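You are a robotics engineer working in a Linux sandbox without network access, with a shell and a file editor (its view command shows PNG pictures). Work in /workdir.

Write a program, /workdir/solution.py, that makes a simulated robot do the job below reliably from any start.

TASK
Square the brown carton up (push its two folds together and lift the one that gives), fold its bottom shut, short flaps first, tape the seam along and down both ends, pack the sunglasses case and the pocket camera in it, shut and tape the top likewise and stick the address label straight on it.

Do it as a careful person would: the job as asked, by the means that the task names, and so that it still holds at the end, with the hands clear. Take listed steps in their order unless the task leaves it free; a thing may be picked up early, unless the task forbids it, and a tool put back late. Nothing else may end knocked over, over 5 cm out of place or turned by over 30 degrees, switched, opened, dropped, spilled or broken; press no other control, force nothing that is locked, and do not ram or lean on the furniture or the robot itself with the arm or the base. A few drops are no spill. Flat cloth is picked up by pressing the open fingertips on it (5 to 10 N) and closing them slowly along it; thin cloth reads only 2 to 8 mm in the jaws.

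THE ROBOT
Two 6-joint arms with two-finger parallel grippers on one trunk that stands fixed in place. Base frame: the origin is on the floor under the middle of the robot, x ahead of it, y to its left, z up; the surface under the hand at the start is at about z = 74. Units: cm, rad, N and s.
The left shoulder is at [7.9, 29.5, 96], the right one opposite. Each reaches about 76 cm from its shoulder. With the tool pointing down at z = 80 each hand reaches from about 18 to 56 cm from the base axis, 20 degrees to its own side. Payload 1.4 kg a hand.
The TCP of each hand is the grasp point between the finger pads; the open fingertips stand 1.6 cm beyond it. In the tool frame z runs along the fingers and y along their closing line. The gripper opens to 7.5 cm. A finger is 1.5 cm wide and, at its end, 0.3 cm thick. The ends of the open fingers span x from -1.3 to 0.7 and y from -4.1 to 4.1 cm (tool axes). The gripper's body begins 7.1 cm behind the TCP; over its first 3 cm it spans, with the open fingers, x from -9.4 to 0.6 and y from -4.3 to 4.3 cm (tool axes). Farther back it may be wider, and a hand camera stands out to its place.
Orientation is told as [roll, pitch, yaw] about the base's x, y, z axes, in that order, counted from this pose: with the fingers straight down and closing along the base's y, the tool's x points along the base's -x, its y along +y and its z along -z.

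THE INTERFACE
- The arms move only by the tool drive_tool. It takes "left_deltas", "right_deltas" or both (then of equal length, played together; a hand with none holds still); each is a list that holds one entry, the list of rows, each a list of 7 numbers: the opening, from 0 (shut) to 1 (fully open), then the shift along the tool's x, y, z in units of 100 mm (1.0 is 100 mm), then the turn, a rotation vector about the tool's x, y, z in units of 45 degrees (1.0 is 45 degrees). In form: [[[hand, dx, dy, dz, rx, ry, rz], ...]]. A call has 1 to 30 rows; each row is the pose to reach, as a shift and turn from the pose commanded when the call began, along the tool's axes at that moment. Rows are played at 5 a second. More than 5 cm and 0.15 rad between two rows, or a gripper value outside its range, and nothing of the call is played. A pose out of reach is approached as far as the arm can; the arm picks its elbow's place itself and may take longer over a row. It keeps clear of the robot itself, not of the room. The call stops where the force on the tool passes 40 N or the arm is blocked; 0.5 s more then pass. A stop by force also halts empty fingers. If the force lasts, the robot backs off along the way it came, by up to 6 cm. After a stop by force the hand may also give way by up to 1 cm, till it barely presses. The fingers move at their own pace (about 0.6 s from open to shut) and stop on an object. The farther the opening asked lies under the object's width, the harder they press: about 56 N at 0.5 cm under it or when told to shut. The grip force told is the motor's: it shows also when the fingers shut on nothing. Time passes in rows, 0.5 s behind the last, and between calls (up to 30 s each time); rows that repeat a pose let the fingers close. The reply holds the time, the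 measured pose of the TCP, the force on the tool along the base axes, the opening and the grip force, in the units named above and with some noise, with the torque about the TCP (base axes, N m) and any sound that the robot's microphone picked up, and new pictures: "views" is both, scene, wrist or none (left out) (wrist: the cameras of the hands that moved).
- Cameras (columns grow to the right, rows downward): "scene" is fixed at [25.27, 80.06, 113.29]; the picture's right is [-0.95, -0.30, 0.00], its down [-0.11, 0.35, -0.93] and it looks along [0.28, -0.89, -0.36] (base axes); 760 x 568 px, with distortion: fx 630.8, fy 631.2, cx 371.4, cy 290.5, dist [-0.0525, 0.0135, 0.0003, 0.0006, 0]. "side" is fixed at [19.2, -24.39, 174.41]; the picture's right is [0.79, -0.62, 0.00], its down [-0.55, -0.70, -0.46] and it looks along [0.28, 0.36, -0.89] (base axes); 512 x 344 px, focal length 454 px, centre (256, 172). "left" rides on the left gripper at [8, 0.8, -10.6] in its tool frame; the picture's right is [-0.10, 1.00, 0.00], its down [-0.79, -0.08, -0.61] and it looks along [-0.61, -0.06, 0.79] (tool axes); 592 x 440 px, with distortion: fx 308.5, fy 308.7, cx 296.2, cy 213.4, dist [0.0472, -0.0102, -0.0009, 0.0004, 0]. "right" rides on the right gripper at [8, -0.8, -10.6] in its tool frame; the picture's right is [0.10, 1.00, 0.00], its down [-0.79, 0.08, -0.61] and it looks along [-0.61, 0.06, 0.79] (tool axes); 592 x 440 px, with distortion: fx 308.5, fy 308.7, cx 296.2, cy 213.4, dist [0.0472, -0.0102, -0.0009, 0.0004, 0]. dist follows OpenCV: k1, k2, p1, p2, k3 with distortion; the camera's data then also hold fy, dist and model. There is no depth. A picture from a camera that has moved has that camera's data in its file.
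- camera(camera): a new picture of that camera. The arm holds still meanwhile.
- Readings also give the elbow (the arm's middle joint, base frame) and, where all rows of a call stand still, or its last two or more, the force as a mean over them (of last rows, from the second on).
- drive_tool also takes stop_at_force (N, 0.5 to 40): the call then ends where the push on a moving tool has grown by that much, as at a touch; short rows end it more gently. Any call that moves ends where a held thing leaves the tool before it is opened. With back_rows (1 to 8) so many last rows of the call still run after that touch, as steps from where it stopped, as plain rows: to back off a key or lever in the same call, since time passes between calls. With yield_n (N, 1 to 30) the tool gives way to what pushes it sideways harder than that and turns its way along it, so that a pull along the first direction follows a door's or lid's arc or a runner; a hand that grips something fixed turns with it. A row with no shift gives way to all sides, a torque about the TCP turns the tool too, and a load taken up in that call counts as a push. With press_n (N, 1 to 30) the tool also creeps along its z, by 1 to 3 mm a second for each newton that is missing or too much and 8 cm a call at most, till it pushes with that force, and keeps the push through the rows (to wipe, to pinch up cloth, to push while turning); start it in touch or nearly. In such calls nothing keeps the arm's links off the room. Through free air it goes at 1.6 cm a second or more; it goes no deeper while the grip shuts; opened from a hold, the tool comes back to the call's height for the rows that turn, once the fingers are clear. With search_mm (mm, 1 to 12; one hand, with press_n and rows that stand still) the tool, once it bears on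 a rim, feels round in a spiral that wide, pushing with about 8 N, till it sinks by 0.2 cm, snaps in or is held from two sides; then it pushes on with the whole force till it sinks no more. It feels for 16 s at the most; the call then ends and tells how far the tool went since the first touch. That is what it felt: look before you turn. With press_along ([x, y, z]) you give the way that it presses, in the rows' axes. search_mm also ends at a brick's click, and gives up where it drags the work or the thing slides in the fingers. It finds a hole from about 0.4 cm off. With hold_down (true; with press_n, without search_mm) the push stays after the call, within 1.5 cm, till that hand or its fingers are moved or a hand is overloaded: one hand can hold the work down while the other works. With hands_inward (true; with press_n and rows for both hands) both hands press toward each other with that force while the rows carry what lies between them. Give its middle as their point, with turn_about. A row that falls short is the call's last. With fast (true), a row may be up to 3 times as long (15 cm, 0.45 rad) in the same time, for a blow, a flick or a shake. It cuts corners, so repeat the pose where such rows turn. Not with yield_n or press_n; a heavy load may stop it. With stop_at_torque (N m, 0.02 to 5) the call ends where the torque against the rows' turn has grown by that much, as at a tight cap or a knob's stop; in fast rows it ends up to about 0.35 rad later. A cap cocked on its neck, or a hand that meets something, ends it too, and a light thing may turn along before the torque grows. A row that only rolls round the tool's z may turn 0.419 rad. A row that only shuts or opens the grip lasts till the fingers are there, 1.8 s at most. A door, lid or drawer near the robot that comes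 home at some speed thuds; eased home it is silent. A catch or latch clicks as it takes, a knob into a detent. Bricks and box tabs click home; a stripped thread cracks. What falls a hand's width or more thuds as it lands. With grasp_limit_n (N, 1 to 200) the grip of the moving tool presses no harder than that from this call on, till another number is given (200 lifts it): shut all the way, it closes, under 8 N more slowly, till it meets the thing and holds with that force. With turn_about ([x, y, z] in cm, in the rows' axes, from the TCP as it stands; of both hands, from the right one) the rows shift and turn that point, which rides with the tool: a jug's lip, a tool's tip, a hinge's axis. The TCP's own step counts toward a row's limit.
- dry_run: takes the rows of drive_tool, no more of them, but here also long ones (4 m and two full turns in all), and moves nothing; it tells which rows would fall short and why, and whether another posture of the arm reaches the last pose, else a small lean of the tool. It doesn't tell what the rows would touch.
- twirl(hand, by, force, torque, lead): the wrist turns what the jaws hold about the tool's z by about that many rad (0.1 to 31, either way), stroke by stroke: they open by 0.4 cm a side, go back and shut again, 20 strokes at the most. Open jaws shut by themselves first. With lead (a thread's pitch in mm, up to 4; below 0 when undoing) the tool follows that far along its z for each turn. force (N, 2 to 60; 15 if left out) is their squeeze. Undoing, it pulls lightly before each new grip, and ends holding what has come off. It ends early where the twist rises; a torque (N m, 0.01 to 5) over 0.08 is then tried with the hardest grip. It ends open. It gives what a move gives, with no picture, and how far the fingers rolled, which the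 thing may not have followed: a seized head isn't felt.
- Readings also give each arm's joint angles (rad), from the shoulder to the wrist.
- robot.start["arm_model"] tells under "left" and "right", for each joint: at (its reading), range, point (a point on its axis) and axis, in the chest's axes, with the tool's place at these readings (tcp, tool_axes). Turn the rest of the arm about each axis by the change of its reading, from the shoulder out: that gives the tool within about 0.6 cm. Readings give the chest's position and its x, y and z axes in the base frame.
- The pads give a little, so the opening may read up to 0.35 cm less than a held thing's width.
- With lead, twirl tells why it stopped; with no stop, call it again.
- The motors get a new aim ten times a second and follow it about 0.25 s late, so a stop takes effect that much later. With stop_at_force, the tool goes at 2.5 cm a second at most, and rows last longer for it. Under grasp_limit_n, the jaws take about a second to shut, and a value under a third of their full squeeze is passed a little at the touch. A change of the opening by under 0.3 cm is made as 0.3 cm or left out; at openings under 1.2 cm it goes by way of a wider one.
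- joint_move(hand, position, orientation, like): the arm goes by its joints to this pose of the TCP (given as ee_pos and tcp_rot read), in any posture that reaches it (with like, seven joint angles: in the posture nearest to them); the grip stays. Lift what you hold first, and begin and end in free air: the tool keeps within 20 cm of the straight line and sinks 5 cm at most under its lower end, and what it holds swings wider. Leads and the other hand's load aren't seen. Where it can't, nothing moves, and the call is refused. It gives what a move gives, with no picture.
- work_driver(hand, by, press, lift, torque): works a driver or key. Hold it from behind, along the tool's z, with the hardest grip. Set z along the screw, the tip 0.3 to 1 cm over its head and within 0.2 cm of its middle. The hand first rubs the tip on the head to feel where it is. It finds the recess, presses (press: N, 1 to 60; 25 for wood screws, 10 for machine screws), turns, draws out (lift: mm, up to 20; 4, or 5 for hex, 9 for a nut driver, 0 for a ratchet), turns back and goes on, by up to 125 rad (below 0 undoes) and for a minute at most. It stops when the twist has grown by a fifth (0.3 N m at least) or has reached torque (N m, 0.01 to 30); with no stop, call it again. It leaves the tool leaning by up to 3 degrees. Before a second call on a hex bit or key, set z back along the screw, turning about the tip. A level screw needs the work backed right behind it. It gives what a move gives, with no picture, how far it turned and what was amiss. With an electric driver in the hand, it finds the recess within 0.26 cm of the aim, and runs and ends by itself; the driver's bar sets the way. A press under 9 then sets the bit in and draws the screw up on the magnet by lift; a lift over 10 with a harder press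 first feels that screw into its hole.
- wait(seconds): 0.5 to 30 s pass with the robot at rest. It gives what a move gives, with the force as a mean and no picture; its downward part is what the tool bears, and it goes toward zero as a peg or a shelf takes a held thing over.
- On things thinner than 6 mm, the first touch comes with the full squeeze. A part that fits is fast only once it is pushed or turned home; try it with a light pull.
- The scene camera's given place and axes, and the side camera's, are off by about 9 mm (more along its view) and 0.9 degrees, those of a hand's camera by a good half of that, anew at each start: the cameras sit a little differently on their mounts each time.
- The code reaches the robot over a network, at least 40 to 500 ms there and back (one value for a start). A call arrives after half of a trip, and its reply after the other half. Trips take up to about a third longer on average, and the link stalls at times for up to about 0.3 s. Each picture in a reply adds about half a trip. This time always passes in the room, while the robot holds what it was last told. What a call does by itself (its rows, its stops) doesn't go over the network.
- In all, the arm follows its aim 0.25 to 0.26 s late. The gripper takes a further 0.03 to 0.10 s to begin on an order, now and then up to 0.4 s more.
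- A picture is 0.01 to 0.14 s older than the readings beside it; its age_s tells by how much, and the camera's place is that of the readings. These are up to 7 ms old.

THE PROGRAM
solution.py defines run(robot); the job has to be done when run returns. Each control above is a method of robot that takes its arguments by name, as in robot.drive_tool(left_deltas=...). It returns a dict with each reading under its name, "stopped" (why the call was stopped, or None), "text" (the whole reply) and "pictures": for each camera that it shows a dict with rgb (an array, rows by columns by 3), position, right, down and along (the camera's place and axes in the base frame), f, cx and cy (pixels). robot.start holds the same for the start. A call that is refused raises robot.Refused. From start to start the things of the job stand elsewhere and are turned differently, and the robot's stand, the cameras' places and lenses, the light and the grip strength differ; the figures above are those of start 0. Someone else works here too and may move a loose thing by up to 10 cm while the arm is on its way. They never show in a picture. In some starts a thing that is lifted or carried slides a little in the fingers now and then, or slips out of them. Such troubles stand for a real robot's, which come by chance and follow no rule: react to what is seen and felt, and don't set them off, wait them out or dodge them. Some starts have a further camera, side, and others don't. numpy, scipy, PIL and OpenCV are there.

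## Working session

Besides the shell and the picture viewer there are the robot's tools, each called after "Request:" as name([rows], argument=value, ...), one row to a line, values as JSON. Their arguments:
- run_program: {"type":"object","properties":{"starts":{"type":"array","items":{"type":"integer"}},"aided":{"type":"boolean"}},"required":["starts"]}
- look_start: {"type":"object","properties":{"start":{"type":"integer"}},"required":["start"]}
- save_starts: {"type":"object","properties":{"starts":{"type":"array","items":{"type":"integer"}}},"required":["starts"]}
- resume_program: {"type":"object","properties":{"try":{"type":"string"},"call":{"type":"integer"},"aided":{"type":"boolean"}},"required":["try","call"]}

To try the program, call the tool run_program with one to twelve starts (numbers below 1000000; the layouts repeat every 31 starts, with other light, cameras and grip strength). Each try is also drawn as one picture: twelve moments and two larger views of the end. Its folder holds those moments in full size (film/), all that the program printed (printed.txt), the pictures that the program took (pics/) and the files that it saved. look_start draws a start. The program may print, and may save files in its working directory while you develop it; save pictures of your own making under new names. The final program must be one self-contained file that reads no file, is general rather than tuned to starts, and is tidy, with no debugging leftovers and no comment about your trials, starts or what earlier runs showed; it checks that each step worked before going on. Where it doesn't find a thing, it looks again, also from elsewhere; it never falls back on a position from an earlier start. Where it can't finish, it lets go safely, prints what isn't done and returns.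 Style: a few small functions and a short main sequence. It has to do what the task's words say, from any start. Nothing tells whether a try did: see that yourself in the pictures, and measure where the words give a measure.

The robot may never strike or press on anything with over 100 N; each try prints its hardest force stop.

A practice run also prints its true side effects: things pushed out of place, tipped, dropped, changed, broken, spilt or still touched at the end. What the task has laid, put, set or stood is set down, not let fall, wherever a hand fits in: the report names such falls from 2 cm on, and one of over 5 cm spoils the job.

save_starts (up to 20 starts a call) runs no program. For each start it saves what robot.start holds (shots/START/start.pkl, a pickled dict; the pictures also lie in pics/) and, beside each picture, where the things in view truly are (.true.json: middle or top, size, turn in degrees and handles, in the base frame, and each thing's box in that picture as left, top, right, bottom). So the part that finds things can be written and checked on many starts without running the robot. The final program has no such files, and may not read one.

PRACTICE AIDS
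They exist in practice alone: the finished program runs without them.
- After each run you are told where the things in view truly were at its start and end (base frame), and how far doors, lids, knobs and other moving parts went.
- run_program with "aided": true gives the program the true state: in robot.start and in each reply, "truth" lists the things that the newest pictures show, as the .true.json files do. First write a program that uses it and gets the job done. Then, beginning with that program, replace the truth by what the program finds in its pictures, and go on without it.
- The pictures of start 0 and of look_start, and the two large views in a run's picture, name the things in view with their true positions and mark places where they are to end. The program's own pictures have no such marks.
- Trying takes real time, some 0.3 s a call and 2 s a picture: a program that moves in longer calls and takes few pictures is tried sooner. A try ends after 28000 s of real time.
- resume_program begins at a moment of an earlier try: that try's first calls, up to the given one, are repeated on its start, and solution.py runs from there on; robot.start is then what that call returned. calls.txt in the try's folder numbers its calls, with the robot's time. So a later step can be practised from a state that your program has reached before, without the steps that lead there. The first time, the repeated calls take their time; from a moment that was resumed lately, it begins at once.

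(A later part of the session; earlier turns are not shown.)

View /workdir/tmp/ends_097.png

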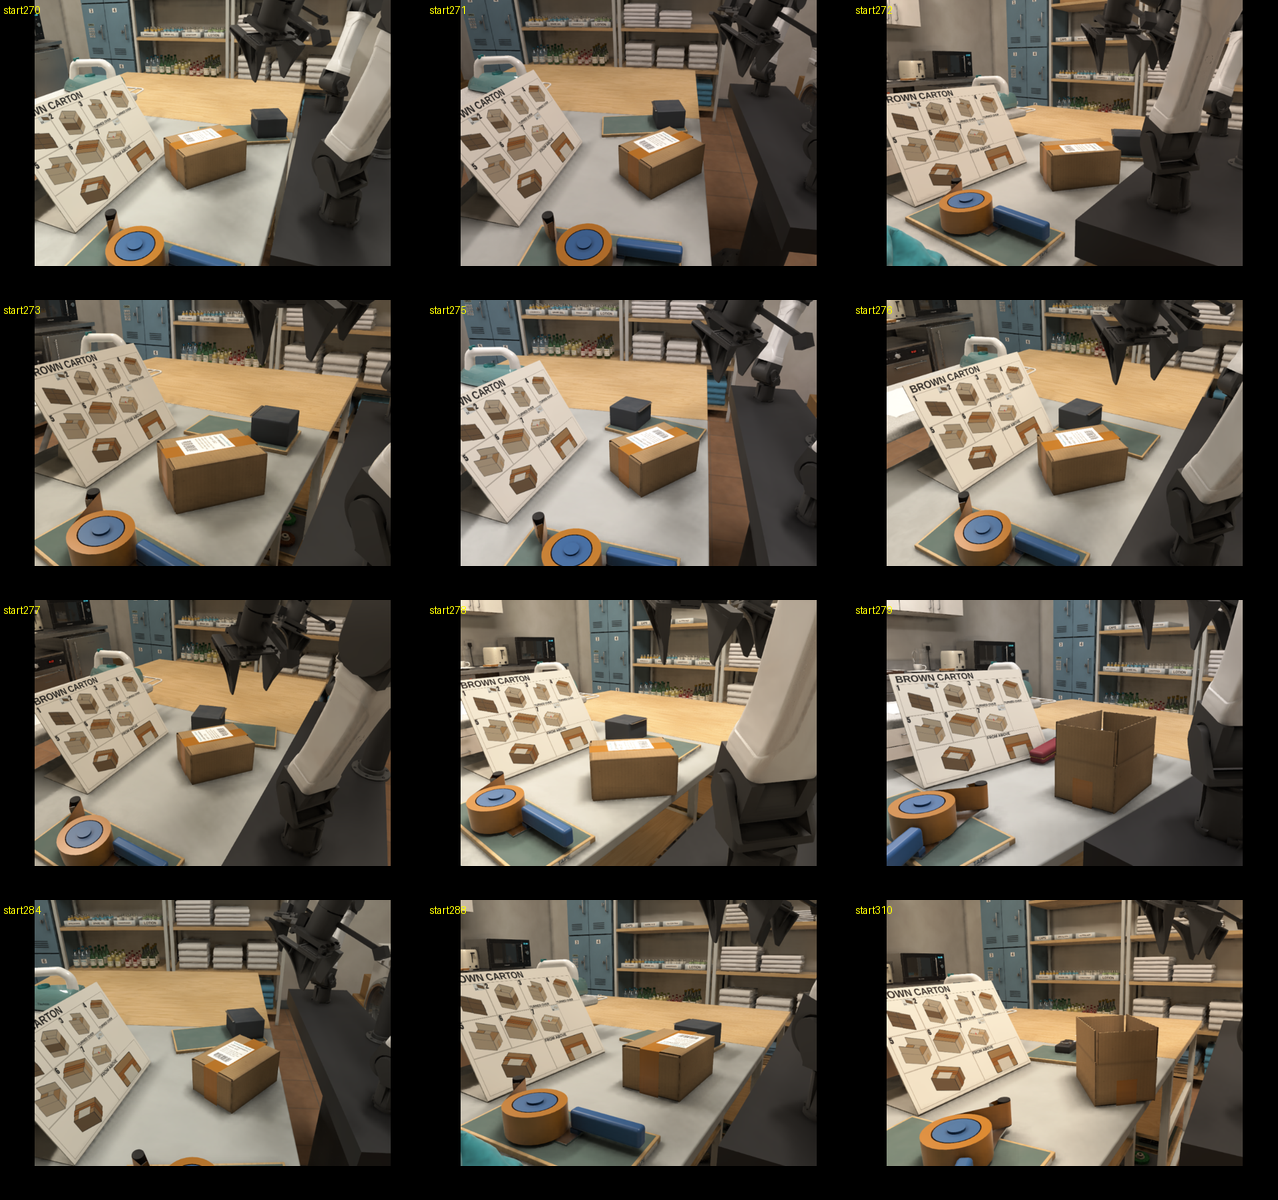

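Request:
run_program(starts=[341,372,403,315,302,259,258,260,261,262,263,264])

```text
start 341: the program ran to its end; ended at 1928 s after 1036 calls; force stops 0; side effects: none; picture: runs/098_start341/film.png
truly, at the start (base frame, cm): brown carton middle [47.4, 25.4, 74.2], turned -90.0 degrees; sunglasses case middle [64.2, -14.2, 77.1], turned 96.0 degrees; brown carton inside top [42.9, 25.4, 81.3], turned -90.0 degrees; pocket camera middle [72.4, -13.3, 76.9], turned 96.0 degrees; address label middle [52.4, -15.5, 82.7], turned 96.0 degrees; brown carton front bottom flap middle [38.7, 25.4, 74.2], turned to 0.0 degrees (shut 90.0, open 0.0); brown carton left bottom flap middle [39.1, 28.4, 74.8], turned to 0.0 degrees (shut 90.0, open 0.0); brown carton back bottom flap middle [38.7, 11.4, 75.1], turned to 0.0 degrees (shut 90.0, open 0.0); brown carton left wall middle [47.4, 28.4, 74.8], turned to 2.0 degrees (shut 90.0, open 0.0); brown carton back wall middle [47.4, 11.4, 75.1], turned to 178.0 degrees (shut 90.0, open 0.0); brown carton left top flap middle [55.6, 28.4, 74.8], turned to 0.0 degrees (shut 90.0, open 0.0); brown carton front top flap middle [56.0, 25.4, 74.2], turned to 0.0 degrees (shut 90.0, open 0.0); brown carton back top flap middle [56.0, 11.4, 75.1], turned to 0.0 degrees (shut 90.0, open 0.0); brown carton right top flap middle [55.6, 8.4, 74.4], turned to -0.0 degrees (shut 90.0, open 0.0); blue tape gun middle [51.2, 46.6, 78.1], turned 6.0 degrees; label feeder middle [49.9, -15.8, 78.9], turned 96.0 degrees
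truly, at the end (base frame, cm): brown carton middle [49.9, 12.5, 79.2], turned -79.0 degrees; sunglasses case middle [38.4, 12.7, 76.6], turned 102.0 degrees; brown carton inside top [42.8, 11.2, 74.8], turned -79.0 degrees; pocket camera middle [45.8, 15.8, 76.4], turned 100.0 degrees; address label middle [40.6, 9.8, 84.5], turned 10.0 degrees; brown carton back top flap middle [39.3, 10.4, 84.3], turned to 90.2 degrees (shut 90.0, open 0.0); brown carton left top flap middle [41.6, 17.6, 83.9], turned to 89.9 degrees (shut 90.0, open 0.0); brown carton back wall middle [35.8, 9.7, 79.2], turned to 90.6 degrees (shut 90.0, open 0.0); brown carton front top flap middle [46.4, 11.9, 84.3], turned to 90.2 degrees (shut 90.0, open 0.0); brown carton right top flap middle [44.0, 4.6, 83.9], turned to 89.9 degrees (shut 90.0, open 0.0); brown carton left wall middle [40.9, 21.1, 79.2], turned to 89.4 degrees (shut 90.0, open 0.0); brown carton back bottom flap middle [39.3, 10.4, 74.2], turned to 90.0 degrees (shut 90.0, open 0.0); brown carton left bottom flap middle [41.6, 17.6, 74.5], turned to 89.7 degrees (shut 90.0, open 0.0); brown carton right wall middle [44.7, 1.1, 79.2], turned to 89.4 degrees (shut 90.0, open 0.0); label feeder middle [49.8, -15.8, 78.9], turned 96.0 degrees; brown carton front bottom flap middle [46.4, 11.9, 74.2], turned to 90.0 degrees (shut 90.0, open 0.0)
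truly, parts that move: brown carton front bottom flap turns from 90 (shut) to 0 (open) degrees: 0 at the start, -3.9 to 90.4 on the way, 90 at the end; brown carton left bottom flap turns from 90 (shut) to 0 (open) degrees: 0 at the start, 0 to 147.6 on the way, 89.7 at the end; brown carton back bottom flap turns from 90 (shut) to 0 (open) degrees: 0 at the start, -6 to 90.3 on the way, 90 at the end; brown carton left wall turns from 90 (shut) to 0 (open) degrees: 2 at the start, 2 to 135 on the way, 89.4 at the end; brown carton back wall turns from 90 (shut) to 0 (open) degrees: 178 at the start, 45 to 178 on the way, 90.6 at the end; brown carton left top flap turns from 90 (shut) to 0 (open) degrees: 0 at the start, 0 to 138.1 on the way, 89.9 at the end; brown carton front top flap turns from 90 (shut) to 0 (open) degrees: 0 at the start, -2.7 to 90.4 on the way, 90.2 at the end; brown carton back top flap turns from 90 (shut) to 0 (open) degrees: 0 at the start, -0.4 to 90.3 on the way, 90.2 at the end
The carton is packed, taped and labelled.

start 372: the program ran to its end; ended at 1732 s after 1040 calls; force stops 0; side effects: none; picture: runs/098_start372/film.png
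truly, at the start (base frame, cm): brown carton middle [47.4, 25.4, 74.2], turned -90.0 degrees; sunglasses case middle [64.2, -14.2, 77.1], turned 96.0 degrees; brown carton inside top [42.9, 25.4, 81.3], turned -90.0 degrees; pocket camera middle [72.4, -13.3, 76.9], turned 96.0 degrees; address label middle [52.4, -15.5, 82.7], turned 96.0 degrees; brown carton front bottom flap middle [38.7, 25.4, 74.2], turned to 0.0 degrees (shut 90.0, open 0.0); brown carton left bottom flap middle [39.1, 28.4, 74.8], turned to 0.0 degrees (shut 90.0, open 0.0); brown carton back bottom flap middle [38.7, 11.4, 75.1], turned to 0.0 degrees (shut 90.0, open 0.0); brown carton left wall middle [47.4, 28.4, 74.8], turned to 2.0 degrees (shut 90.0, open 0.0); brown carton back wall middle [47.4, 11.4, 75.1], turned to 178.0 degrees (shut 90.0, open 0.0); brown carton left top flap middle [55.6, 28.4, 74.8], turned to 0.0 degrees (shut 90.0, open 0.0); brown carton front top flap middle [56.0, 25.4, 74.2], turned to 0.0 degrees (shut 90.0, open 0.0); brown carton back top flap middle [56.0, 11.4, 75.1], turned to 0.0 degrees (shut 90.0, open 0.0); brown carton right top flap middle [55.6, 8.4, 74.4], turned to -0.0 degrees (shut 90.0, open 0.0); blue tape gun middle [51.2, 46.6, 78.1], turned 6.0 degrees; label feeder middle [49.9, -15.8, 78.9], turned 96.0 degrees
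truly, at the end (base frame, cm): brown carton middle [51.1, 13.2, 79.2], turned -79.0 degrees; sunglasses case middle [39.8, 12.2, 76.6], turned 100.0 degrees; brown carton inside top [44.0, 11.8, 74.8], turned -79.0 degrees; pocket camera middle [46.4, 15.9, 76.4], turned 103.0 degrees; address label middle [41.2, 11.2, 84.5], turned 8.0 degrees; brown carton back top flap middle [40.5, 11.0, 84.3], turned to 90.2 degrees (shut 90.0, open 0.0); brown carton left top flap middle [42.8, 18.2, 83.9], turned to 89.9 degrees (shut 90.0, open 0.0); brown carton back wall middle [37.0, 10.3, 79.2], turned to 90.4 degrees (shut 90.0, open 0.0); brown carton front top flap middle [47.6, 12.5, 84.3], turned to 90.2 degrees (shut 90.0, open 0.0); brown carton right top flap middle [45.3, 5.2, 83.9], turned to 89.9 degrees (shut 90.0, open 0.0); brown carton left wall middle [42.0, 21.7, 79.2], turned to 89.6 degrees (shut 90.0, open 0.0); brown carton back bottom flap middle [40.5, 11.0, 74.2], turned to 90.0 degrees (shut 90.0, open 0.0); label feeder middle [49.8, -15.8, 78.9], turned 96.0 degrees; brown carton left bottom flap middle [42.8, 18.2, 74.5], turned to 89.7 degrees (shut 90.0, open 0.0); brown carton right wall middle [46.0, 1.7, 79.2], turned to 89.6 degrees (shut 90.0, open 0.0); brown carton front bottom flap middle [47.6, 12.5, 74.2], turned to 90.0 degrees (shut 90.0, open 0.0)
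truly, parts that move: brown carton front bottom flap turns from 90 (shut) to 0 (open) degrees: 0 at the start, 0 to 90.3 on the way, 90 at the end; brown carton left bottom flap turns from 90 (shut) to 0 (open) degrees: 0 at the start, 0 to 147 on the way, 89.7 at the end; brown carton back bottom flap turns from 90 (shut) to 0 (open) degrees: 0 at the start, -6.4 to 90.3 on the way, 90 at the end; brown carton left wall turns from 90 (shut) to 0 (open) degrees: 2 at the start, 2 to 135 on the way, 89.6 at the end; brown carton back wall turns from 90 (shut) to 0 (open) degrees: 178 at the start, 45 to 178 on the way, 90.4 at the end; brown carton left top flap turns from 90 (shut) to 0 (open) degrees: 0 at the start, 0 to 138.2 on the way, 89.9 at the end; brown carton front top flap turns from 90 (shut) to 0 (open) degrees: 0 at the start, -3.4 to 90.4 on the way, 90.2 at the end; brown carton back top flap turns from 90 (shut) to 0 (open) degrees: 0 at the start, -1.3 to 90.3 on the way, 90.2 at the end
pack_case: the fingers did not get round the case
The carton is packed, taped and labelled.

start 403: the program ran to its end; ended at 1656 s after 1022 calls; force stops 0; side effects: none; picture: runs/098_start403/film.png
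truly, at the start (base frame, cm): brown carton middle [47.4, 25.4, 74.2], turned -90.0 degrees; sunglasses case middle [64.2, -14.2, 77.1], turned 96.0 degrees; brown carton inside top [42.9, 25.4, 81.3], turned -90.0 degrees; pocket camera middle [72.4, -13.3, 76.9], turned 96.0 degrees; address label middle [52.4, -15.5, 82.7], turned 96.0 degrees; brown carton back bottom flap middle [38.7, 11.4, 75.1], turned to 0.0 degrees (shut 90.0, open 0.0); brown carton front bottom flap middle [38.7, 25.4, 74.2], turned to 0.0 degrees (shut 90.0, open 0.0); brown carton left bottom flap middle [39.1, 28.4, 74.8], turned to 0.0 degrees (shut 90.0, open 0.0); brown carton back wall middle [47.4, 11.4, 75.1], turned to 178.0 degrees (shut 90.0, open 0.0); brown carton right wall middle [47.4, 8.4, 74.4], turned to 2.0 degrees (shut 90.0, open 0.0); brown carton left wall middle [47.4, 28.4, 74.8], turned to 2.0 degrees (shut 90.0, open 0.0); brown carton back top flap middle [56.0, 11.4, 75.1], turned to 0.0 degrees (shut 90.0, open 0.0); brown carton right top flap middle [55.6, 8.4, 74.4], turned to -0.0 degrees (shut 90.0, open 0.0); brown carton front top flap middle [56.0, 25.4, 74.2], turned to 0.0 degrees (shut 90.0, open 0.0); brown carton left top flap middle [55.6, 28.4, 74.8], turned to 0.0 degrees (shut 90.0, open 0.0); label feeder middle [49.9, -15.8, 78.9], turned 96.0 degrees
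truly, at the end (base frame, cm): brown carton middle [50.6, 13.8, 79.2], turned -81.0 degrees; sunglasses case middle [39.6, 13.4, 76.6], turned 101.0 degrees; pocket camera middle [46.6, 16.5, 76.4], turned 99.0 degrees; address label middle [41.3, 12.4, 84.5], turned 8.0 degrees; brown carton back top flap middle [40.0, 12.1, 84.3], turned to 90.2 degrees (shut 90.0, open 0.0); brown carton left top flap middle [42.6, 19.3, 83.9], turned to 89.9 degrees (shut 90.0, open 0.0); brown carton back wall middle [36.4, 11.6, 79.2], turned to 90.5 degrees (shut 90.0, open 0.0); brown carton right top flap middle [44.5, 6.2, 83.9], turned to 89.9 degrees (shut 90.0, open 0.0); brown carton front top flap middle [47.1, 13.3, 84.3], turned to 90.2 degrees (shut 90.0, open 0.0); brown carton left wall middle [42.0, 22.8, 79.2], turned to 89.5 degrees (shut 90.0, open 0.0); brown carton back bottom flap middle [40.0, 12.1, 74.2], turned to 90.0 degrees (shut 90.0, open 0.0); brown carton right wall middle [45.0, 2.7, 79.2], turned to 89.5 degrees (shut 90.0, open 0.0); brown carton left bottom flap middle [42.6, 19.3, 74.5], turned to 89.7 degrees (shut 90.0, open 0.0); label feeder middle [49.8, -15.8, 78.9], turned 96.0 degrees; brown carton front bottom flap middle [47.1, 13.3, 74.2], turned to 90.0 degrees (shut 90.0, open 0.0)
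truly, parts that move: brown carton back bottom flap turns from 90 (shut) to 0 (open) degrees: 0 at the start, -6 to 90.3 on the way, 90 at the end; brown carton front bottom flap turns from 90 (shut) to 0 (open) degrees: 0 at the start, -2.9 to 90.3 on the way, 90 at the end; brown carton left bottom flap turns from 90 (shut) to 0 (open) degrees: 0 at the start, 0 to 147 on the way, 89.7 at the end; brown carton back wall turns from 90 (shut) to 0 (open) degrees: 178 at the start, 45 to 178 on the way, 90.5 at the end; brown carton right wall turns from 90 (shut) to 0 (open) degrees: 2 at the start, 2 to 135 on the way, 89.5 at the end; brown carton left wall turns from 90 (shut) to 0 (open) degrees: 2 at the start, 2 to 135 on the way, 89.5 at the end; brown carton back top flap turns from 90 (shut) to 0 (open) degrees: 0 at the start, -1.3 to 90.3 on the way, 90.2 at the end; brown carton right top flap turns from 90 (shut) to 0 (open) degrees: -0 at the start, -0.7 to 138.3 on the way, 89.9 at the end
The carton is packed, taped and labelled.

start 315: the program ran to its end; ended at 1560 s after 989 calls; force stops 0; side effects: none; picture: runs/098_start315/film.png
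truly, at the start (base frame, cm): brown carton middle [46.2, 18.1, 74.2], turned -99.0 degrees; sunglasses case middle [48.9, -18.1, 77.1], turned 106.0 degrees; brown carton inside top [41.7, 18.8, 81.3], turned -99.0 degrees; pocket camera middle [56.9, -15.8, 76.9], turned 106.0 degrees; address label middle [37.6, -21.4, 82.7], turned 106.0 degrees; brown carton left bottom flap middle [38.5, 22.3, 74.8], turned to 0.0 degrees (shut 90.0, open 0.0); brown carton front bottom flap middle [37.6, 19.4, 74.2], turned to 0.0 degrees (shut 90.0, open 0.0); brown carton left wall middle [46.6, 21.1, 74.8], turned to 2.0 degrees (shut 90.0, open 0.0); brown carton back bottom flap middle [35.5, 5.5, 75.1], turned to 0.0 degrees (shut 90.0, open 0.0); brown carton right bottom flap middle [35.5, 2.5, 74.4], turned to -0.0 degrees (shut 90.0, open 0.0); brown carton back wall middle [44.1, 4.3, 75.1], turned to 178.0 degrees (shut 90.0, open 0.0); brown carton left top flap middle [54.8, 19.8, 74.8], turned to 0.0 degrees (shut 90.0, open 0.0); brown carton right wall middle [43.6, 1.3, 74.4], turned to 2.0 degrees (shut 90.0, open 0.0); brown carton front top flap middle [54.7, 16.8, 74.2], turned to 0.0 degrees (shut 90.0, open 0.0); brown carton back top flap middle [52.6, 3.0, 75.1], turned to 0.0 degrees (shut 90.0, open 0.0); label feeder middle [35.1, -22.2, 78.9], turned 106.0 degrees
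truly, at the end (base frame, cm): brown carton middle [44.1, 5.3, 79.2], turned -131.0 degrees; sunglasses case middle [36.0, 12.9, 76.6], turned 49.0 degrees; brown carton inside top [38.6, 9.9, 74.8], turned -131.0 degrees; pocket camera middle [43.3, 10.2, 76.4], turned 48.0 degrees; address label middle [36.2, 11.6, 84.5], turned 138.0 degrees; brown carton back top flap middle [35.8, 12.2, 84.3], turned to 90.3 degrees (shut 90.0, open 0.0); brown carton right top flap middle [34.3, 4.9, 83.9], turned to 89.9 degrees (shut 90.0, open 0.0); brown carton back wall middle [33.1, 14.6, 79.2], turned to 90.4 degrees (shut 90.0, open 0.0); brown carton front top flap middle [41.4, 7.6, 84.3], turned to 90.3 degrees (shut 90.0, open 0.0); brown carton left top flap middle [42.9, 14.9, 83.9], turned to 89.9 degrees (shut 90.0, open 0.0); label feeder middle [35.1, -22.2, 78.9], turned 106.0 degrees; brown carton right wall middle [31.9, 2.2, 79.2], turned to 89.6 degrees (shut 90.0, open 0.0); brown carton back bottom flap middle [35.8, 12.2, 74.2], turned to 90.0 degrees (shut 90.0, open 0.0); brown carton left wall middle [45.2, 17.7, 79.2], turned to 89.6 degrees (shut 90.0, open 0.0); brown carton left bottom flap middle [42.9, 14.9, 74.5], turned to 89.7 degrees (shut 90.0, open 0.0); brown carton front bottom flap middle [41.4, 7.6, 74.2], turned to 90.0 degrees (shut 90.0, open 0.0)
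truly, parts that move: brown carton left bottom flap turns from 90 (shut) to 0 (open) degrees: 0 at the start, 0 to 147.1 on the way, 89.7 at the end; brown carton front bottom flap turns from 90 (shut) to 0 (open) degrees: 0 at the start, -1.3 to 90.4 on the way, 90 at the end; brown carton left wall turns from 90 (shut) to 0 (open) degrees: 2 at the start, 2 to 135 on the way, 89.6 at the end; brown carton back bottom flap turns from 90 (shut) to 0 (open) degrees: 0 at the start, -7 to 90.3 on the way, 90 at the end; brown carton right bottom flap turns from 90 (shut) to 0 (open) degrees: -0 at the start, -0 to 148.4 on the way, 89.7 at the end; brown carton back wall turns from 90 (shut) to 0 (open) degrees: 178 at the start, 45 to 178 on the way, 90.4 at the end; brown carton left top flap turns from 90 (shut) to 0 (open) degrees: 0 at the start, 0 to 138.2 on the way, 89.9 at the end; brown carton right wall turns from 90 (shut) to 0 (open) degrees: 2 at the start, 2 to 135 on the way, 89.6 at the end
The carton is packed, taped and labelled.

start 302: the program ran to its end; ended at 1582 s after 1005 calls; force stops 0; side effects: none; picture: runs/098_start302/film.png
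truly, at the start (base frame, cm): brown carton middle [51.2, 27.0, 74.2], turned -80.0 degrees; sunglasses case middle [56.6, -16.9, 77.1], turned 104.0 degrees; brown carton inside top [46.8, 26.2, 81.3], turned -80.0 degrees; pocket camera middle [64.6, -14.9, 76.9], turned 104.0 degrees; address label middle [45.1, -19.8, 82.7], turned 104.0 degrees; brown carton left bottom flap middle [42.6, 28.5, 74.8], turned to 0.0 degrees (shut 90.0, open 0.0); brown carton front bottom flap middle [42.7, 25.4, 74.2], turned to 0.0 degrees (shut 90.0, open 0.0); brown carton back bottom flap middle [45.3, 11.7, 75.1], turned to 0.0 degrees (shut 90.0, open 0.0); brown carton left wall middle [50.7, 30.0, 74.8], turned to 2.0 degrees (shut 90.0, open 0.0); brown carton right bottom flap middle [46.2, 8.8, 74.4], turned to -0.0 degrees (shut 90.0, open 0.0); label feeder middle [42.6, -20.5, 78.9], turned 104.0 degrees; brown carton back wall middle [53.7, 13.2, 75.1], turned to 178.0 degrees (shut 90.0, open 0.0); brown carton right wall middle [54.3, 10.3, 74.4], turned to 2.0 degrees (shut 90.0, open 0.0); brown carton left top flap middle [58.8, 31.5, 74.8], turned to 0.0 degrees (shut 90.0, open 0.0); brown carton front top flap middle [59.7, 28.6, 74.2], turned to 0.0 degrees (shut 90.0, open 0.0); blue tape gun middle [51.2, 47.6, 78.1], turned 0.0 degrees
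truly, at the end (base frame, cm): brown carton middle [45.4, 9.2, 79.2], turned -132.0 degrees; sunglasses case middle [36.0, 15.4, 76.6], turned -132.0 degrees; brown carton inside top [40.1, 14.0, 74.8], turned -132.0 degrees; pocket camera middle [43.5, 12.7, 76.4], turned 48.0 degrees; address label middle [38.3, 15.7, 84.5], turned 139.0 degrees; brown carton back top flap middle [37.3, 16.3, 84.3], turned to 90.3 degrees (shut 90.0, open 0.0); brown carton right top flap middle [35.6, 9.0, 83.9], turned to 89.9 degrees (shut 90.0, open 0.0); brown carton back wall middle [34.6, 18.7, 79.2], turned to 90.6 degrees (shut 90.0, open 0.0); brown carton front top flap middle [42.8, 11.6, 84.3], turned to 90.2 degrees (shut 90.0, open 0.0); brown carton right wall middle [33.2, 6.4, 79.2], turned to 89.4 degrees (shut 90.0, open 0.0); brown carton left top flap middle [44.5, 18.8, 83.9], turned to 89.9 degrees (shut 90.0, open 0.0); label feeder middle [42.6, -20.5, 78.9], turned 104.0 degrees; brown carton back bottom flap middle [37.3, 16.3, 74.2], turned to 90.0 degrees (shut 90.0, open 0.0); brown carton left wall middle [46.8, 21.5, 79.2], turned to 89.4 degrees (shut 90.0, open 0.0); brown carton front bottom flap middle [42.8, 11.6, 74.2], turned to 90.0 degrees (shut 90.0, open 0.0); brown carton left bottom flap middle [44.5, 18.8, 74.5], turned to 89.7 degrees (shut 90.0, open 0.0)
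truly, parts that move: brown carton left bottom flap turns from 90 (shut) to 0 (open) degrees: 0 at the start, 0 to 147.1 on the way, 89.7 at the end; brown carton front bottom flap turns from 90 (shut) to 0 (open) degrees: 0 at the start, 0 to 90.4 on the way, 90 at the end; brown carton back bottom flap turns from 90 (shut) to 0 (open) degrees: 0 at the start, -6.1 to 90.3 on the way, 90 at the end; brown carton left wall turns from 90 (shut) to 0 (open) degrees: 2 at the start, 2 to 135 on the way, 89.4 at the end; brown carton right bottom flap turns from 90 (shut) to 0 (open) degrees: -0 at the start, -0 to 148.2 on the way, 89.7 at the end; brown carton back wall turns from 90 (shut) to 0 (open) degrees: 178 at the start, 45 to 178 on the way, 90.6 at the end; brown carton right wall turns from 90 (shut) to 0 (open) degrees: 2 at the start, 2 to 135 on the way, 89.4 at the end; brown carton left top flap turns from 90 (shut) to 0 (open) degrees: 0 at the start, 0 to 147.6 on the way, 89.9 at the end
The carton is packed, taped and labelled.

start 259: the program ran to its end; ended at 1569 s after 1000 calls; force stops 0; side effects: none; picture: runs/098_start259/film.png
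truly, at the start (base frame, cm): brown carton middle [53.1, 22.1, 74.2], turned -90.0 degrees; sunglasses case middle [55.7, -19.3, 77.1], turned 177.0 degrees; brown carton inside top [48.7, 22.1, 81.3], turned -90.0 degrees; pocket camera middle [56.0, -11.0, 76.9], turned 177.0 degrees; address label middle [55.1, -31.1, 82.7], turned 177.0 degrees; brown carton back bottom flap middle [44.4, 8.2, 75.1], turned to 0.0 degrees (shut 90.0, open 0.0); brown carton front bottom flap middle [44.5, 22.2, 74.2], turned to 0.0 degrees (shut 90.0, open 0.0); brown carton right bottom flap middle [44.8, 5.2, 74.4], turned to -0.0 degrees (shut 90.0, open 0.0); brown carton left bottom flap middle [44.9, 25.2, 74.8], turned to 0.0 degrees (shut 90.0, open 0.0); brown carton back wall middle [53.0, 8.1, 75.1], turned to 178.0 degrees (shut 90.0, open 0.0); label feeder middle [55.0, -33.7, 78.9], turned 177.0 degrees; brown carton right wall middle [53.0, 5.1, 74.4], turned to 2.0 degrees (shut 90.0, open 0.0); brown carton left wall middle [53.2, 25.1, 74.8], turned to 2.0 degrees (shut 90.0, open 0.0); brown carton back top flap middle [61.7, 8.0, 75.1], turned to 0.0 degrees (shut 90.0, open 0.0); brown carton left top flap middle [61.4, 25.0, 74.8], turned to 0.0 degrees (shut 90.0, open 0.0); brown carton front top flap middle [61.8, 22.0, 74.2], turned to 0.0 degrees (shut 90.0, open 0.0)
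truly, at the end (base frame, cm): brown carton middle [45.7, -3.8, 79.2], turned -133.0 degrees; sunglasses case middle [37.8, 4.3, 76.6], turned 48.0 degrees; brown carton inside top [40.5, 1.0, 74.8], turned -133.0 degrees; pocket camera middle [42.6, -1.8, 76.4], turned 44.0 degrees; address label middle [42.1, -0.7, 84.5], turned -43.0 degrees; brown carton right top flap middle [35.9, -3.8, 83.9], turned to 90.0 degrees (shut 90.0, open 0.0); brown carton back top flap middle [37.8, 3.5, 84.3], turned to 90.2 degrees (shut 90.0, open 0.0); brown carton right wall middle [33.5, -6.4, 79.2], turned to 89.6 degrees (shut 90.0, open 0.0); brown carton back wall middle [35.2, 5.9, 79.2], turned to 90.4 degrees (shut 90.0, open 0.0); brown carton front top flap middle [43.1, -1.4, 84.3], turned to 90.3 degrees (shut 90.0, open 0.0); brown carton left top flap middle [45.0, 5.9, 83.9], turned to 90.0 degrees (shut 90.0, open 0.0); brown carton left wall middle [47.4, 8.5, 79.2], turned to 89.6 degrees (shut 90.0, open 0.0); brown carton back bottom flap middle [37.8, 3.5, 74.2], turned to 90.0 degrees (shut 90.0, open 0.0); brown carton left bottom flap middle [45.0, 5.9, 74.5], turned to 89.7 degrees (shut 90.0, open 0.0); brown carton front bottom flap middle [43.1, -1.4, 74.2], turned to 90.0 degrees (shut 90.0, open 0.0)
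truly, parts that move: brown carton back bottom flap turns from 90 (shut) to 0 (open) degrees: 0 at the start, -6 to 90.3 on the way, 90 at the end; brown carton front bottom flap turns from 90 (shut) to 0 (open) degrees: 0 at the start, 0 to 90.4 on the way, 90 at the end; brown carton right bottom flap turns from 90 (shut) to 0 (open) degrees: -0 at the start, -0 to 147.8 on the way, 89.7 at the end; brown carton left bottom flap turns from 90 (shut) to 0 (open) degrees: 0 at the start, 0 to 147.3 on the way, 89.7 at the end; brown carton back wall turns from 90 (shut) to 0 (open) degrees: 178 at the start, 45 to 178 on the way, 90.4 at the end; brown carton right wall turns from 90 (shut) to 0 (open) degrees: 2 at the start, 2 to 135 on the way, 89.6 at the end; brown carton left wall turns from 90 (shut) to 0 (open) degrees: 2 at the start, 2 to 135 on the way, 89.6 at the end; brown carton back top flap turns from 90 (shut) to 0 (open) degrees: 0 at the start, -0.8 to 90.3 on the way, 90.2 at the end
pack_camera: stopped in row 7 (right hand): the held thing left the tool; the commanded pose is now the measured one
The carton is packed, taped and labelled.

start 258: the program ran to its end; ended at 991 s after 582 calls; force stops 0; side effects: none; picture: runs/098_start258/film.png
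truly, at the start (base frame, cm): brown carton middle [53.3, 24.8, 74.2], turned -79.0 degrees; sunglasses case middle [56.9, -15.1, 77.1], turned -179.0 degrees; brown carton inside top [48.9, 24.0, 81.3], turned -79.0 degrees; pocket camera middle [56.8, -6.8, 76.9], turned -179.0 degrees; address label middle [57.1, -26.9, 82.7], turned -179.0 degrees; brown carton front bottom flap middle [44.8, 23.2, 74.2], turned to 0.0 degrees (shut 90.0, open 0.0); brown carton back bottom flap middle [47.4, 9.5, 75.1], turned to 0.0 degrees (shut 90.0, open 0.0); brown carton left bottom flap middle [44.6, 26.3, 74.8], turned to 0.0 degrees (shut 90.0, open 0.0); brown carton right bottom flap middle [48.3, 6.6, 74.4], turned to -0.0 degrees (shut 90.0, open 0.0); brown carton back wall middle [55.8, 11.1, 75.1], turned to 178.0 degrees (shut 90.0, open 0.0); brown carton left wall middle [52.7, 27.8, 74.8], turned to 2.0 degrees (shut 90.0, open 0.0); brown carton right wall middle [56.4, 8.1, 74.4], turned to 2.0 degrees (shut 90.0, open 0.0); label feeder middle [57.2, -29.5, 78.9], turned -179.0 degrees; brown carton left top flap middle [60.8, 29.3, 74.8], turned to 0.0 degrees (shut 90.0, open 0.0); brown carton front top flap middle [61.8, 26.4, 74.2], turned to 0.0 degrees (shut 90.0, open 0.0); brown carton back top flap middle [64.3, 12.7, 75.1], turned to 0.0 degrees (shut 90.0, open 0.0)
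truly, at the end (base frame, cm): brown carton middle [46.2, 10.3, 88.5], turned -73.0 degrees; sunglasses case middle [56.9, -15.1, 77.1], turned -179.0 degrees; brown carton inside top [50.4, 11.6, 81.4], turned -73.0 degrees; pocket camera middle [56.8, -6.8, 76.9], turned -179.0 degrees; address label middle [57.1, -26.9, 82.7], turned -179.0 degrees; brown carton front top flap middle [38.8, 8.2, 91.0], turned to -43.6 degrees (shut 90.0, open 0.0); brown carton left top flap middle [35.4, 17.6, 81.3], turned to -0.1 degrees (shut 90.0, open 0.0); brown carton left wall middle [43.3, 19.9, 81.3], turned to 88.5 degrees (shut 90.0, open 0.0); brown carton right top flap middle [41.1, -0.5, 81.3], turned to 22.9 degrees (shut 90.0, open 0.0); brown carton front bottom flap middle [51.1, 11.8, 85.0], turned to 88.9 degrees (shut 90.0, open 0.0); brown carton left bottom flap middle [48.8, 17.9, 81.4], turned to 89.9 degrees (shut 90.0, open 0.0); brown carton back top flap middle [38.0, 7.5, 74.2], turned to 0.9 degrees (shut 90.0, open 0.0); brown carton right wall middle [49.1, 0.4, 81.4], turned to 88.5 degrees (shut 90.0, open 0.0); brown carton back wall middle [46.3, 10.0, 74.2], turned to 91.5 degrees (shut 90.0, open 0.0); brown carton right bottom flap middle [52.6, 5.2, 81.3], turned to 89.9 degrees (shut 90.0, open 0.0); brown carton back bottom flap middle [51.1, 11.5, 77.7], turned to 90.3 degrees (shut 90.0, open 0.0)
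truly, parts that move: brown carton front bottom flap turns from 90 (shut) to 0 (open) degrees: 0 at the start, -5.4 to 90.3 on the way, 88.9 at the end; brown carton back bottom flap turns from 90 (shut) to 0 (open) degrees: 0 at the start, -7 to 90.4 on the way, 90.3 at the end; brown carton left bottom flap turns from 90 (shut) to 0 (open) degrees: 0 at the start, 0 to 146.7 on the way, 89.9 at the end; brown carton right bottom flap turns from 90 (shut) to 0 (open) degrees: -0 at the start, -0 to 147.9 on the way, 89.9 at the end; brown carton back wall turns from 90 (shut) to 0 (open) degrees: 178 at the start, 45 to 178 on the way, 91.5 at the end; brown carton left wall turns from 90 (shut) to 0 (open) degrees: 2 at the start, 2 to 135 on the way, 88.5 at the end; brown carton right wall turns from 90 (shut) to 0 (open) degrees: 2 at the start, 2 to 135 on the way, 88.5 at the end; brown carton left top flap turns from 90 (shut) to 0 (open) degrees: 0 at the start, -3.5 to 1.5 on the way, -0.1 at the end
stand_up: the flap is not in the jaws
stand_up: the flap is not in the jaws
stand_up: the flap is not in the jaws
stand_up: the flap is not in the jaws
stand_up: the flap is not in the jaws
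stand_up: the flap is not in the jaws
Not done: fill carton, shut top, tape top, stick label

start 260: the program ran to its end; ended at 1810 s after 961 calls; force stops 1, the hardest at 40 N; side effects: none; picture: runs/098_start260/film.png
truly, at the start (base frame, cm): brown carton middle [51.9, 21.2, 74.2], turned -88.0 degrees; sunglasses case middle [44.8, -17.8, 77.1], turned -118.0 degrees; brown carton inside top [47.4, 21.0, 81.3], turned -88.0 degrees; pocket camera middle [37.5, -13.9, 76.9], turned -118.0 degrees; address label middle [55.3, -23.3, 82.7], turned -118.0 degrees; brown carton front bottom flap middle [43.3, 20.9, 74.2], turned to 0.0 degrees (shut 90.0, open 0.0); brown carton left bottom flap middle [43.5, 23.9, 74.8], turned to 0.0 degrees (shut 90.0, open 0.0); brown carton back bottom flap middle [43.8, 6.9, 75.1], turned to 0.0 degrees (shut 90.0, open 0.0); brown carton right bottom flap middle [44.3, 3.9, 74.4], turned to -0.0 degrees (shut 90.0, open 0.0); brown carton left wall middle [51.8, 24.2, 74.8], turned to 2.0 degrees (shut 90.0, open 0.0); brown carton back wall middle [52.4, 7.2, 75.1], turned to 178.0 degrees (shut 90.0, open 0.0); brown carton right wall middle [52.6, 4.2, 74.4], turned to 2.0 degrees (shut 90.0, open 0.0); lost property board middle [48.8, -19.9, 74.6], turned -118.0 degrees; label feeder middle [57.6, -24.5, 78.9], turned -118.0 degrees; brown carton left top flap middle [60.0, 24.5, 74.8], turned to 0.0 degrees (shut 90.0, open 0.0); brown carton front top flap middle [60.5, 21.5, 74.2], turned to 0.0 degrees (shut 90.0, open 0.0)
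truly, at the end (base frame, cm): brown carton middle [44.3, 6.5, 79.2], turned -130.0 degrees; sunglasses case middle [36.2, 14.0, 76.6], turned 50.0 degrees; brown carton inside top [38.8, 11.1, 74.8], turned -130.0 degrees; pocket camera middle [41.3, 8.5, 76.4], turned 50.0 degrees; address label middle [40.4, 9.5, 84.5], turned -40.0 degrees; brown carton back top flap middle [36.0, 13.4, 84.3], turned to 90.2 degrees (shut 90.0, open 0.0); brown carton right top flap middle [34.5, 6.1, 83.9], turned to 90.0 degrees (shut 90.0, open 0.0); brown carton back wall middle [33.3, 15.7, 79.2], turned to 90.3 degrees (shut 90.0, open 0.0); brown carton front top flap middle [41.6, 8.8, 84.3], turned to 90.3 degrees (shut 90.0, open 0.0); brown carton left top flap middle [43.1, 16.2, 83.9], turned to 90.0 degrees (shut 90.0, open 0.0); brown carton right wall middle [32.2, 3.3, 79.2], turned to 89.7 degrees (shut 90.0, open 0.0); brown carton back bottom flap middle [36.0, 13.4, 74.2], turned to 90.0 degrees (shut 90.0, open 0.0); brown carton left wall middle [45.4, 18.9, 79.2], turned to 89.7 degrees (shut 90.0, open 0.0); brown carton left bottom flap middle [43.1, 16.2, 74.5], turned to 89.7 degrees (shut 90.0, open 0.0); brown carton front bottom flap middle [41.6, 8.8, 74.2], turned to 90.0 degrees (shut 90.0, open 0.0); lost property board middle [48.8, -19.9, 74.6], turned -118.0 degrees
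truly, parts that move: brown carton front bottom flap turns from 90 (shut) to 0 (open) degrees: 0 at the start, -3.5 to 90.4 on the way, 90 at the end; brown carton left bottom flap turns from 90 (shut) to 0 (open) degrees: 0 at the start, 0 to 147.5 on the way, 89.7 at the end; brown carton back bottom flap turns from 90 (shut) to 0 (open) degrees: 0 at the start, -6.3 to 90.3 on the way, 90 at the end; brown carton right bottom flap turns from 90 (shut) to 0 (open) degrees: -0 at the start, -0.1 to 149.4 on the way, 89.7 at the end; brown carton left wall turns from 90 (shut) to 0 (open) degrees: 2 at the start, 2 to 135 on the way, 89.7 at the end; brown carton back wall turns from 90 (shut) to 0 (open) degrees: 178 at the start, 45 to 178 on the way, 90.3 at the end; brown carton right wall turns from 90 (shut) to 0 (open) degrees: 2 at the start, 2 to 135 on the way, 89.7 at the end; brown carton left top flap turns from 90 (shut) to 0 (open) degrees: 0 at the start, 0 to 138.2 on the way, 90 at the end
square_up: stopped in row 6 (right hand): the force on the tool passed its limit at 40 N (the readings are from after the stop); the commanded pose is now the measured one
The carton is packed, taped and labelled.

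start 261: the program ran to its end; ended at 1522 s after 951 calls; force stops 0; side effects: none; picture: runs/098_start261/film.png
truly, at the start (base frame, cm): brown carton middle [47.0, 26.7, 74.2], turned -72.0 degrees; sunglasses case middle [47.8, -21.8, 77.1], turned -39.0 degrees; brown carton inside top [42.7, 25.3, 81.3], turned -72.0 degrees; pocket camera middle [42.6, -28.3, 76.9], turned -39.0 degrees; address label middle [55.2, -12.6, 82.7], turned -39.0 degrees; brown carton left bottom flap middle [38.2, 27.1, 74.8], turned to 0.0 degrees (shut 90.0, open 0.0); brown carton front bottom flap middle [38.7, 24.1, 74.2], turned to 0.0 degrees (shut 90.0, open 0.0); brown carton left wall middle [46.1, 29.6, 74.8], turned to 2.0 degrees (shut 90.0, open 0.0); brown carton back bottom flap middle [43.0, 10.8, 75.1], turned to 0.0 degrees (shut 90.0, open 0.0); brown carton back wall middle [51.2, 13.4, 75.1], turned to 178.0 degrees (shut 90.0, open 0.0); brown carton left top flap middle [53.9, 32.0, 74.8], turned to 0.0 degrees (shut 90.0, open 0.0); brown carton right wall middle [52.1, 10.5, 74.4], turned to 2.0 degrees (shut 90.0, open 0.0); brown carton front top flap middle [55.2, 29.3, 74.2], turned to 0.0 degrees (shut 90.0, open 0.0); brown carton back top flap middle [59.4, 16.0, 75.1], turned to 0.0 degrees (shut 90.0, open 0.0); brown carton right top flap middle [60.0, 13.0, 74.4], turned to -0.0 degrees (shut 90.0, open 0.0); blue tape gun middle [47.9, 48.6, 78.1], turned -1.0 degrees
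truly, at the end (base frame, cm): brown carton middle [45.2, -4.0, 79.2], turned -133.0 degrees; sunglasses case middle [37.4, 4.0, 76.6], turned -131.0 degrees; brown carton inside top [40.0, 0.9, 74.8], turned -133.0 degrees; pocket camera middle [43.4, -0.9, 76.4], turned -133.0 degrees; address label middle [40.9, -0.3, 84.5], turned -42.0 degrees; brown carton right top flap middle [35.4, -3.9, 83.9], turned to 90.0 degrees (shut 90.0, open 0.0); brown carton back top flap middle [37.3, 3.3, 84.3], turned to 90.2 degrees (shut 90.0, open 0.0); brown carton right wall middle [33.0, -6.5, 79.2], turned to 89.6 degrees (shut 90.0, open 0.0); brown carton back wall middle [34.7, 5.8, 79.2], turned to 90.4 degrees (shut 90.0, open 0.0); brown carton front top flap middle [42.6, -1.6, 84.3], turned to 90.3 degrees (shut 90.0, open 0.0); brown carton left top flap middle [44.5, 5.7, 83.9], turned to 90.0 degrees (shut 90.0, open 0.0); brown carton left wall middle [46.9, 8.3, 79.2], turned to 89.6 degrees (shut 90.0, open 0.0); brown carton back bottom flap middle [37.3, 3.3, 74.2], turned to 90.0 degrees (shut 90.0, open 0.0); brown carton left bottom flap middle [44.5, 5.7, 74.5], turned to 89.7 degrees (shut 90.0, open 0.0); brown carton front bottom flap middle [42.6, -1.6, 74.2], turned to 90.0 degrees (shut 90.0, open 0.0); lost property board middle [50.6, -18.3, 74.6], turned -39.0 degrees
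truly, parts that move: brown carton left bottom flap turns from 90 (shut) to 0 (open) degrees: 0 at the start, 0 to 148.1 on the way, 89.7 at the end; brown carton front bottom flap turns from 90 (shut) to 0 (open) degrees: 0 at the start, 0 to 90.3 on the way, 90 at the end; brown carton left wall turns from 90 (shut) to 0 (open) degrees: 2 at the start, 2 to 135 on the way, 89.6 at the end; brown carton back bottom flap turns from 90 (shut) to 0 (open) degrees: 0 at the start, -6.5 to 90.3 on the way, 90 at the end; brown carton back wall turns from 90 (shut) to 0 (open) degrees: 178 at the start, 45 to 178 on the way, 90.4 at the end; brown carton left top flap turns from 90 (shut) to 0 (open) degrees: 0 at the start, 0 to 138.2 on the way, 90 at the end; brown carton right wall turns from 90 (shut) to 0 (open) degrees: 2 at the start, 2 to 135 on the way, 89.6 at the end; brown carton front top flap turns from 90 (shut) to 0 (open) degrees: 0 at the start, -10.6 to 90.4 on the way, 90.3 at the end
The carton is packed, taped and labelled.

start 262: the program ran to its end; ended at 2166 s after 1221 calls; force stops 0; side effects: none; picture: runs/098_start262/film.png
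truly, at the start (base frame, cm): brown carton middle [51.9, 15.9, 74.2], turned -91.0 degrees; sunglasses case middle [50.3, -18.1, 77.1], turned -93.0 degrees; brown carton inside top [47.4, 16.0, 81.3], turned -91.0 degrees; pocket camera middle [42.0, -17.7, 76.9], turned -93.0 degrees; address label middle [62.1, -18.6, 82.7], turned -93.0 degrees; brown carton left bottom flap middle [43.7, 19.0, 74.8], turned to 0.0 degrees (shut 90.0, open 0.0); brown carton front bottom flap middle [43.3, 16.0, 74.2], turned to 0.0 degrees (shut 90.0, open 0.0); brown carton left wall middle [51.9, 18.9, 74.8], turned to 2.0 degrees (shut 90.0, open 0.0); brown carton back bottom flap middle [43.1, 2.0, 75.1], turned to 0.0 degrees (shut 90.0, open 0.0); blue tape gun middle [48.8, 36.2, 78.1], turned -3.0 degrees; tape gun board middle [49.4, 36.1, 74.6], turned -93.0 degrees; brown carton right bottom flap middle [43.4, -1.0, 74.4], turned to -0.0 degrees (shut 90.0, open 0.0); brown carton back wall middle [51.7, 1.9, 75.1], turned to 178.0 degrees (shut 90.0, open 0.0); brown carton left top flap middle [60.2, 18.8, 74.8], turned to 0.0 degrees (shut 90.0, open 0.0); brown carton front top flap middle [60.5, 15.8, 74.2], turned to 0.0 degrees (shut 90.0, open 0.0); brown carton right wall middle [51.7, -1.1, 74.4], turned to 2.0 degrees (shut 90.0, open 0.0)
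truly, at the end (base frame, cm): brown carton middle [46.0, 1.0, 79.2], turned -132.0 degrees; sunglasses case middle [38.2, 8.8, 76.6], turned 44.0 degrees; brown carton inside top [40.7, 5.8, 74.8], turned -132.0 degrees; pocket camera middle [44.2, 4.1, 76.4], turned -131.0 degrees; address label middle [42.0, 4.4, 84.5], turned -42.0 degrees; brown carton back top flap middle [38.0, 8.2, 84.3], turned to 90.2 degrees (shut 90.0, open 0.0); brown carton right top flap middle [36.2, 0.9, 83.9], turned to 89.9 degrees (shut 90.0, open 0.0); brown carton back wall middle [35.4, 10.6, 79.2], turned to 90.4 degrees (shut 90.0, open 0.0); brown carton left top flap middle [45.2, 10.7, 83.9], turned to 89.9 degrees (shut 90.0, open 0.0); brown carton front top flap middle [43.4, 3.4, 84.3], turned to 90.3 degrees (shut 90.0, open 0.0); brown carton right wall middle [33.8, -1.7, 79.2], turned to 89.6 degrees (shut 90.0, open 0.0); brown carton back bottom flap middle [38.0, 8.2, 74.2], turned to 90.0 degrees (shut 90.0, open 0.0); brown carton left wall middle [47.6, 13.3, 79.2], turned to 89.6 degrees (shut 90.0, open 0.0); brown carton left bottom flap middle [45.2, 10.7, 74.5], turned to 89.7 degrees (shut 90.0, open 0.0); brown carton front bottom flap middle [43.4, 3.4, 74.2], turned to 90.0 degrees (shut 90.0, open 0.0)
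truly, parts that move: brown carton left bottom flap turns from 90 (shut) to 0 (open) degrees: 0 at the start, 0 to 147.2 on the way, 89.7 at the end; brown carton front bottom flap turns from 90 (shut) to 0 (open) degrees: 0 at the start, 0 to 90.4 on the way, 90 at the end; brown carton left wall turns from 90 (shut) to 0 (open) degrees: 2 at the start, 2 to 135 on the way, 89.6 at the end; brown carton back bottom flap turns from 90 (shut) to 0 (open) degrees: 0 at the start, -13.9 to 90.3 on the way, 90 at the end; brown carton right bottom flap turns from 90 (shut) to 0 (open) degrees: -0 at the start, -0 to 146.8 on the way, 89.7 at the end; brown carton back wall turns from 90 (shut) to 0 (open) degrees: 178 at the start, 45 to 178 on the way, 90.4 at the end; brown carton left top flap turns from 90 (shut) to 0 (open) degrees: 0 at the start, 0 to 138.2 on the way, 89.9 at the end; brown carton front top flap turns from 90 (shut) to 0 (open) degrees: 0 at the start, -3 to 90.3 on the way, 90.3 at the end
square_up: the carton did not open
tape_seam: the tape did not stick all the way
pack_case: the case did not go down into the carton
pack_case: the case did not go down into the carton
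tape_seam: the tape gun has slid in the jaws
The carton is packed, taped and labelled.

start 263: the program ran to its end; ended at 1593 s after 927 calls; force stops 0; side effects: none; picture: runs/098_start263/film.png
truly, at the start (base frame, cm): sunglasses case middle [49.8, -32.9, 77.1], turned -105.0 degrees; brown carton inside top [38.3, 10.2, 81.3], turned -93.0 degrees; pocket camera middle [41.8, -30.8, 76.9], turned -105.0 degrees; address label middle [61.2, -35.8, 82.7], turned -105.0 degrees; brown carton back bottom flap middle [33.5, -3.6, 75.1], turned to 0.0 degrees (shut 90.0, open 0.0); brown carton front bottom flap middle [34.1, 10.4, 74.2], turned to 0.0 degrees (shut 90.0, open 0.0); brown carton left bottom flap middle [34.7, 13.3, 74.8], turned to 0.0 degrees (shut 90.0, open 0.0); brown carton right bottom flap middle [33.7, -6.6, 74.4], turned to -0.0 degrees (shut 90.0, open 0.0); brown carton back wall middle [42.1, -4.0, 75.1], turned to 178.0 degrees (shut 90.0, open 0.0); brown carton left wall middle [42.9, 12.9, 74.8], turned to 2.0 degrees (shut 90.0, open 0.0); brown carton right wall middle [41.9, -7.1, 74.4], turned to 2.0 degrees (shut 90.0, open 0.0); brown carton back top flap middle [50.7, -4.5, 75.1], turned to 0.0 degrees (shut 90.0, open 0.0); brown carton left top flap middle [51.2, 12.5, 74.8], turned to 0.0 degrees (shut 90.0, open 0.0); brown carton front top flap middle [51.4, 9.5, 74.2], turned to 0.0 degrees (shut 90.0, open 0.0); brown carton right top flap middle [50.2, -7.4, 74.4], turned to -0.0 degrees (shut 90.0, open 0.0); blue tape gun middle [45.5, 31.2, 78.1], turned 4.0 degrees
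truly, at the end (base frame, cm): brown carton middle [43.5, -5.3, 79.2], turned -132.0 degrees; sunglasses case middle [35.6, 2.4, 76.6], turned 49.0 degrees; brown carton inside top [38.1, -0.5, 74.8], turned -132.0 degrees; pocket camera middle [41.7, -2.2, 76.4], turned 48.0 degrees; address label middle [39.8, -2.4, 84.5], turned -43.0 degrees; brown carton right top flap middle [33.7, -5.5, 83.9], turned to 90.0 degrees (shut 90.0, open 0.0); brown carton back top flap middle [35.4, 1.8, 84.3], turned to 90.2 degrees (shut 90.0, open 0.0); brown carton right wall middle [31.3, -8.1, 79.2], turned to 89.6 degrees (shut 90.0, open 0.0); brown carton back wall middle [32.7, 4.2, 79.2], turned to 90.4 degrees (shut 90.0, open 0.0); brown carton front top flap middle [40.8, -2.9, 84.3], turned to 90.3 degrees (shut 90.0, open 0.0); brown carton left top flap middle [42.5, 4.4, 83.9], turned to 90.0 degrees (shut 90.0, open 0.0); brown carton left wall middle [44.8, 7.1, 79.2], turned to 89.6 degrees (shut 90.0, open 0.0); brown carton back bottom flap middle [35.4, 1.8, 74.2], turned to 90.0 degrees (shut 90.0, open 0.0); brown carton left bottom flap middle [42.5, 4.4, 74.5], turned to 89.7 degrees (shut 90.0, open 0.0); brown carton front bottom flap middle [40.8, -2.9, 74.2], turned to 90.0 degrees (shut 90.0, open 0.0); blue tape gun middle [45.0, 31.1, 78.1], turned 4.0 degrees
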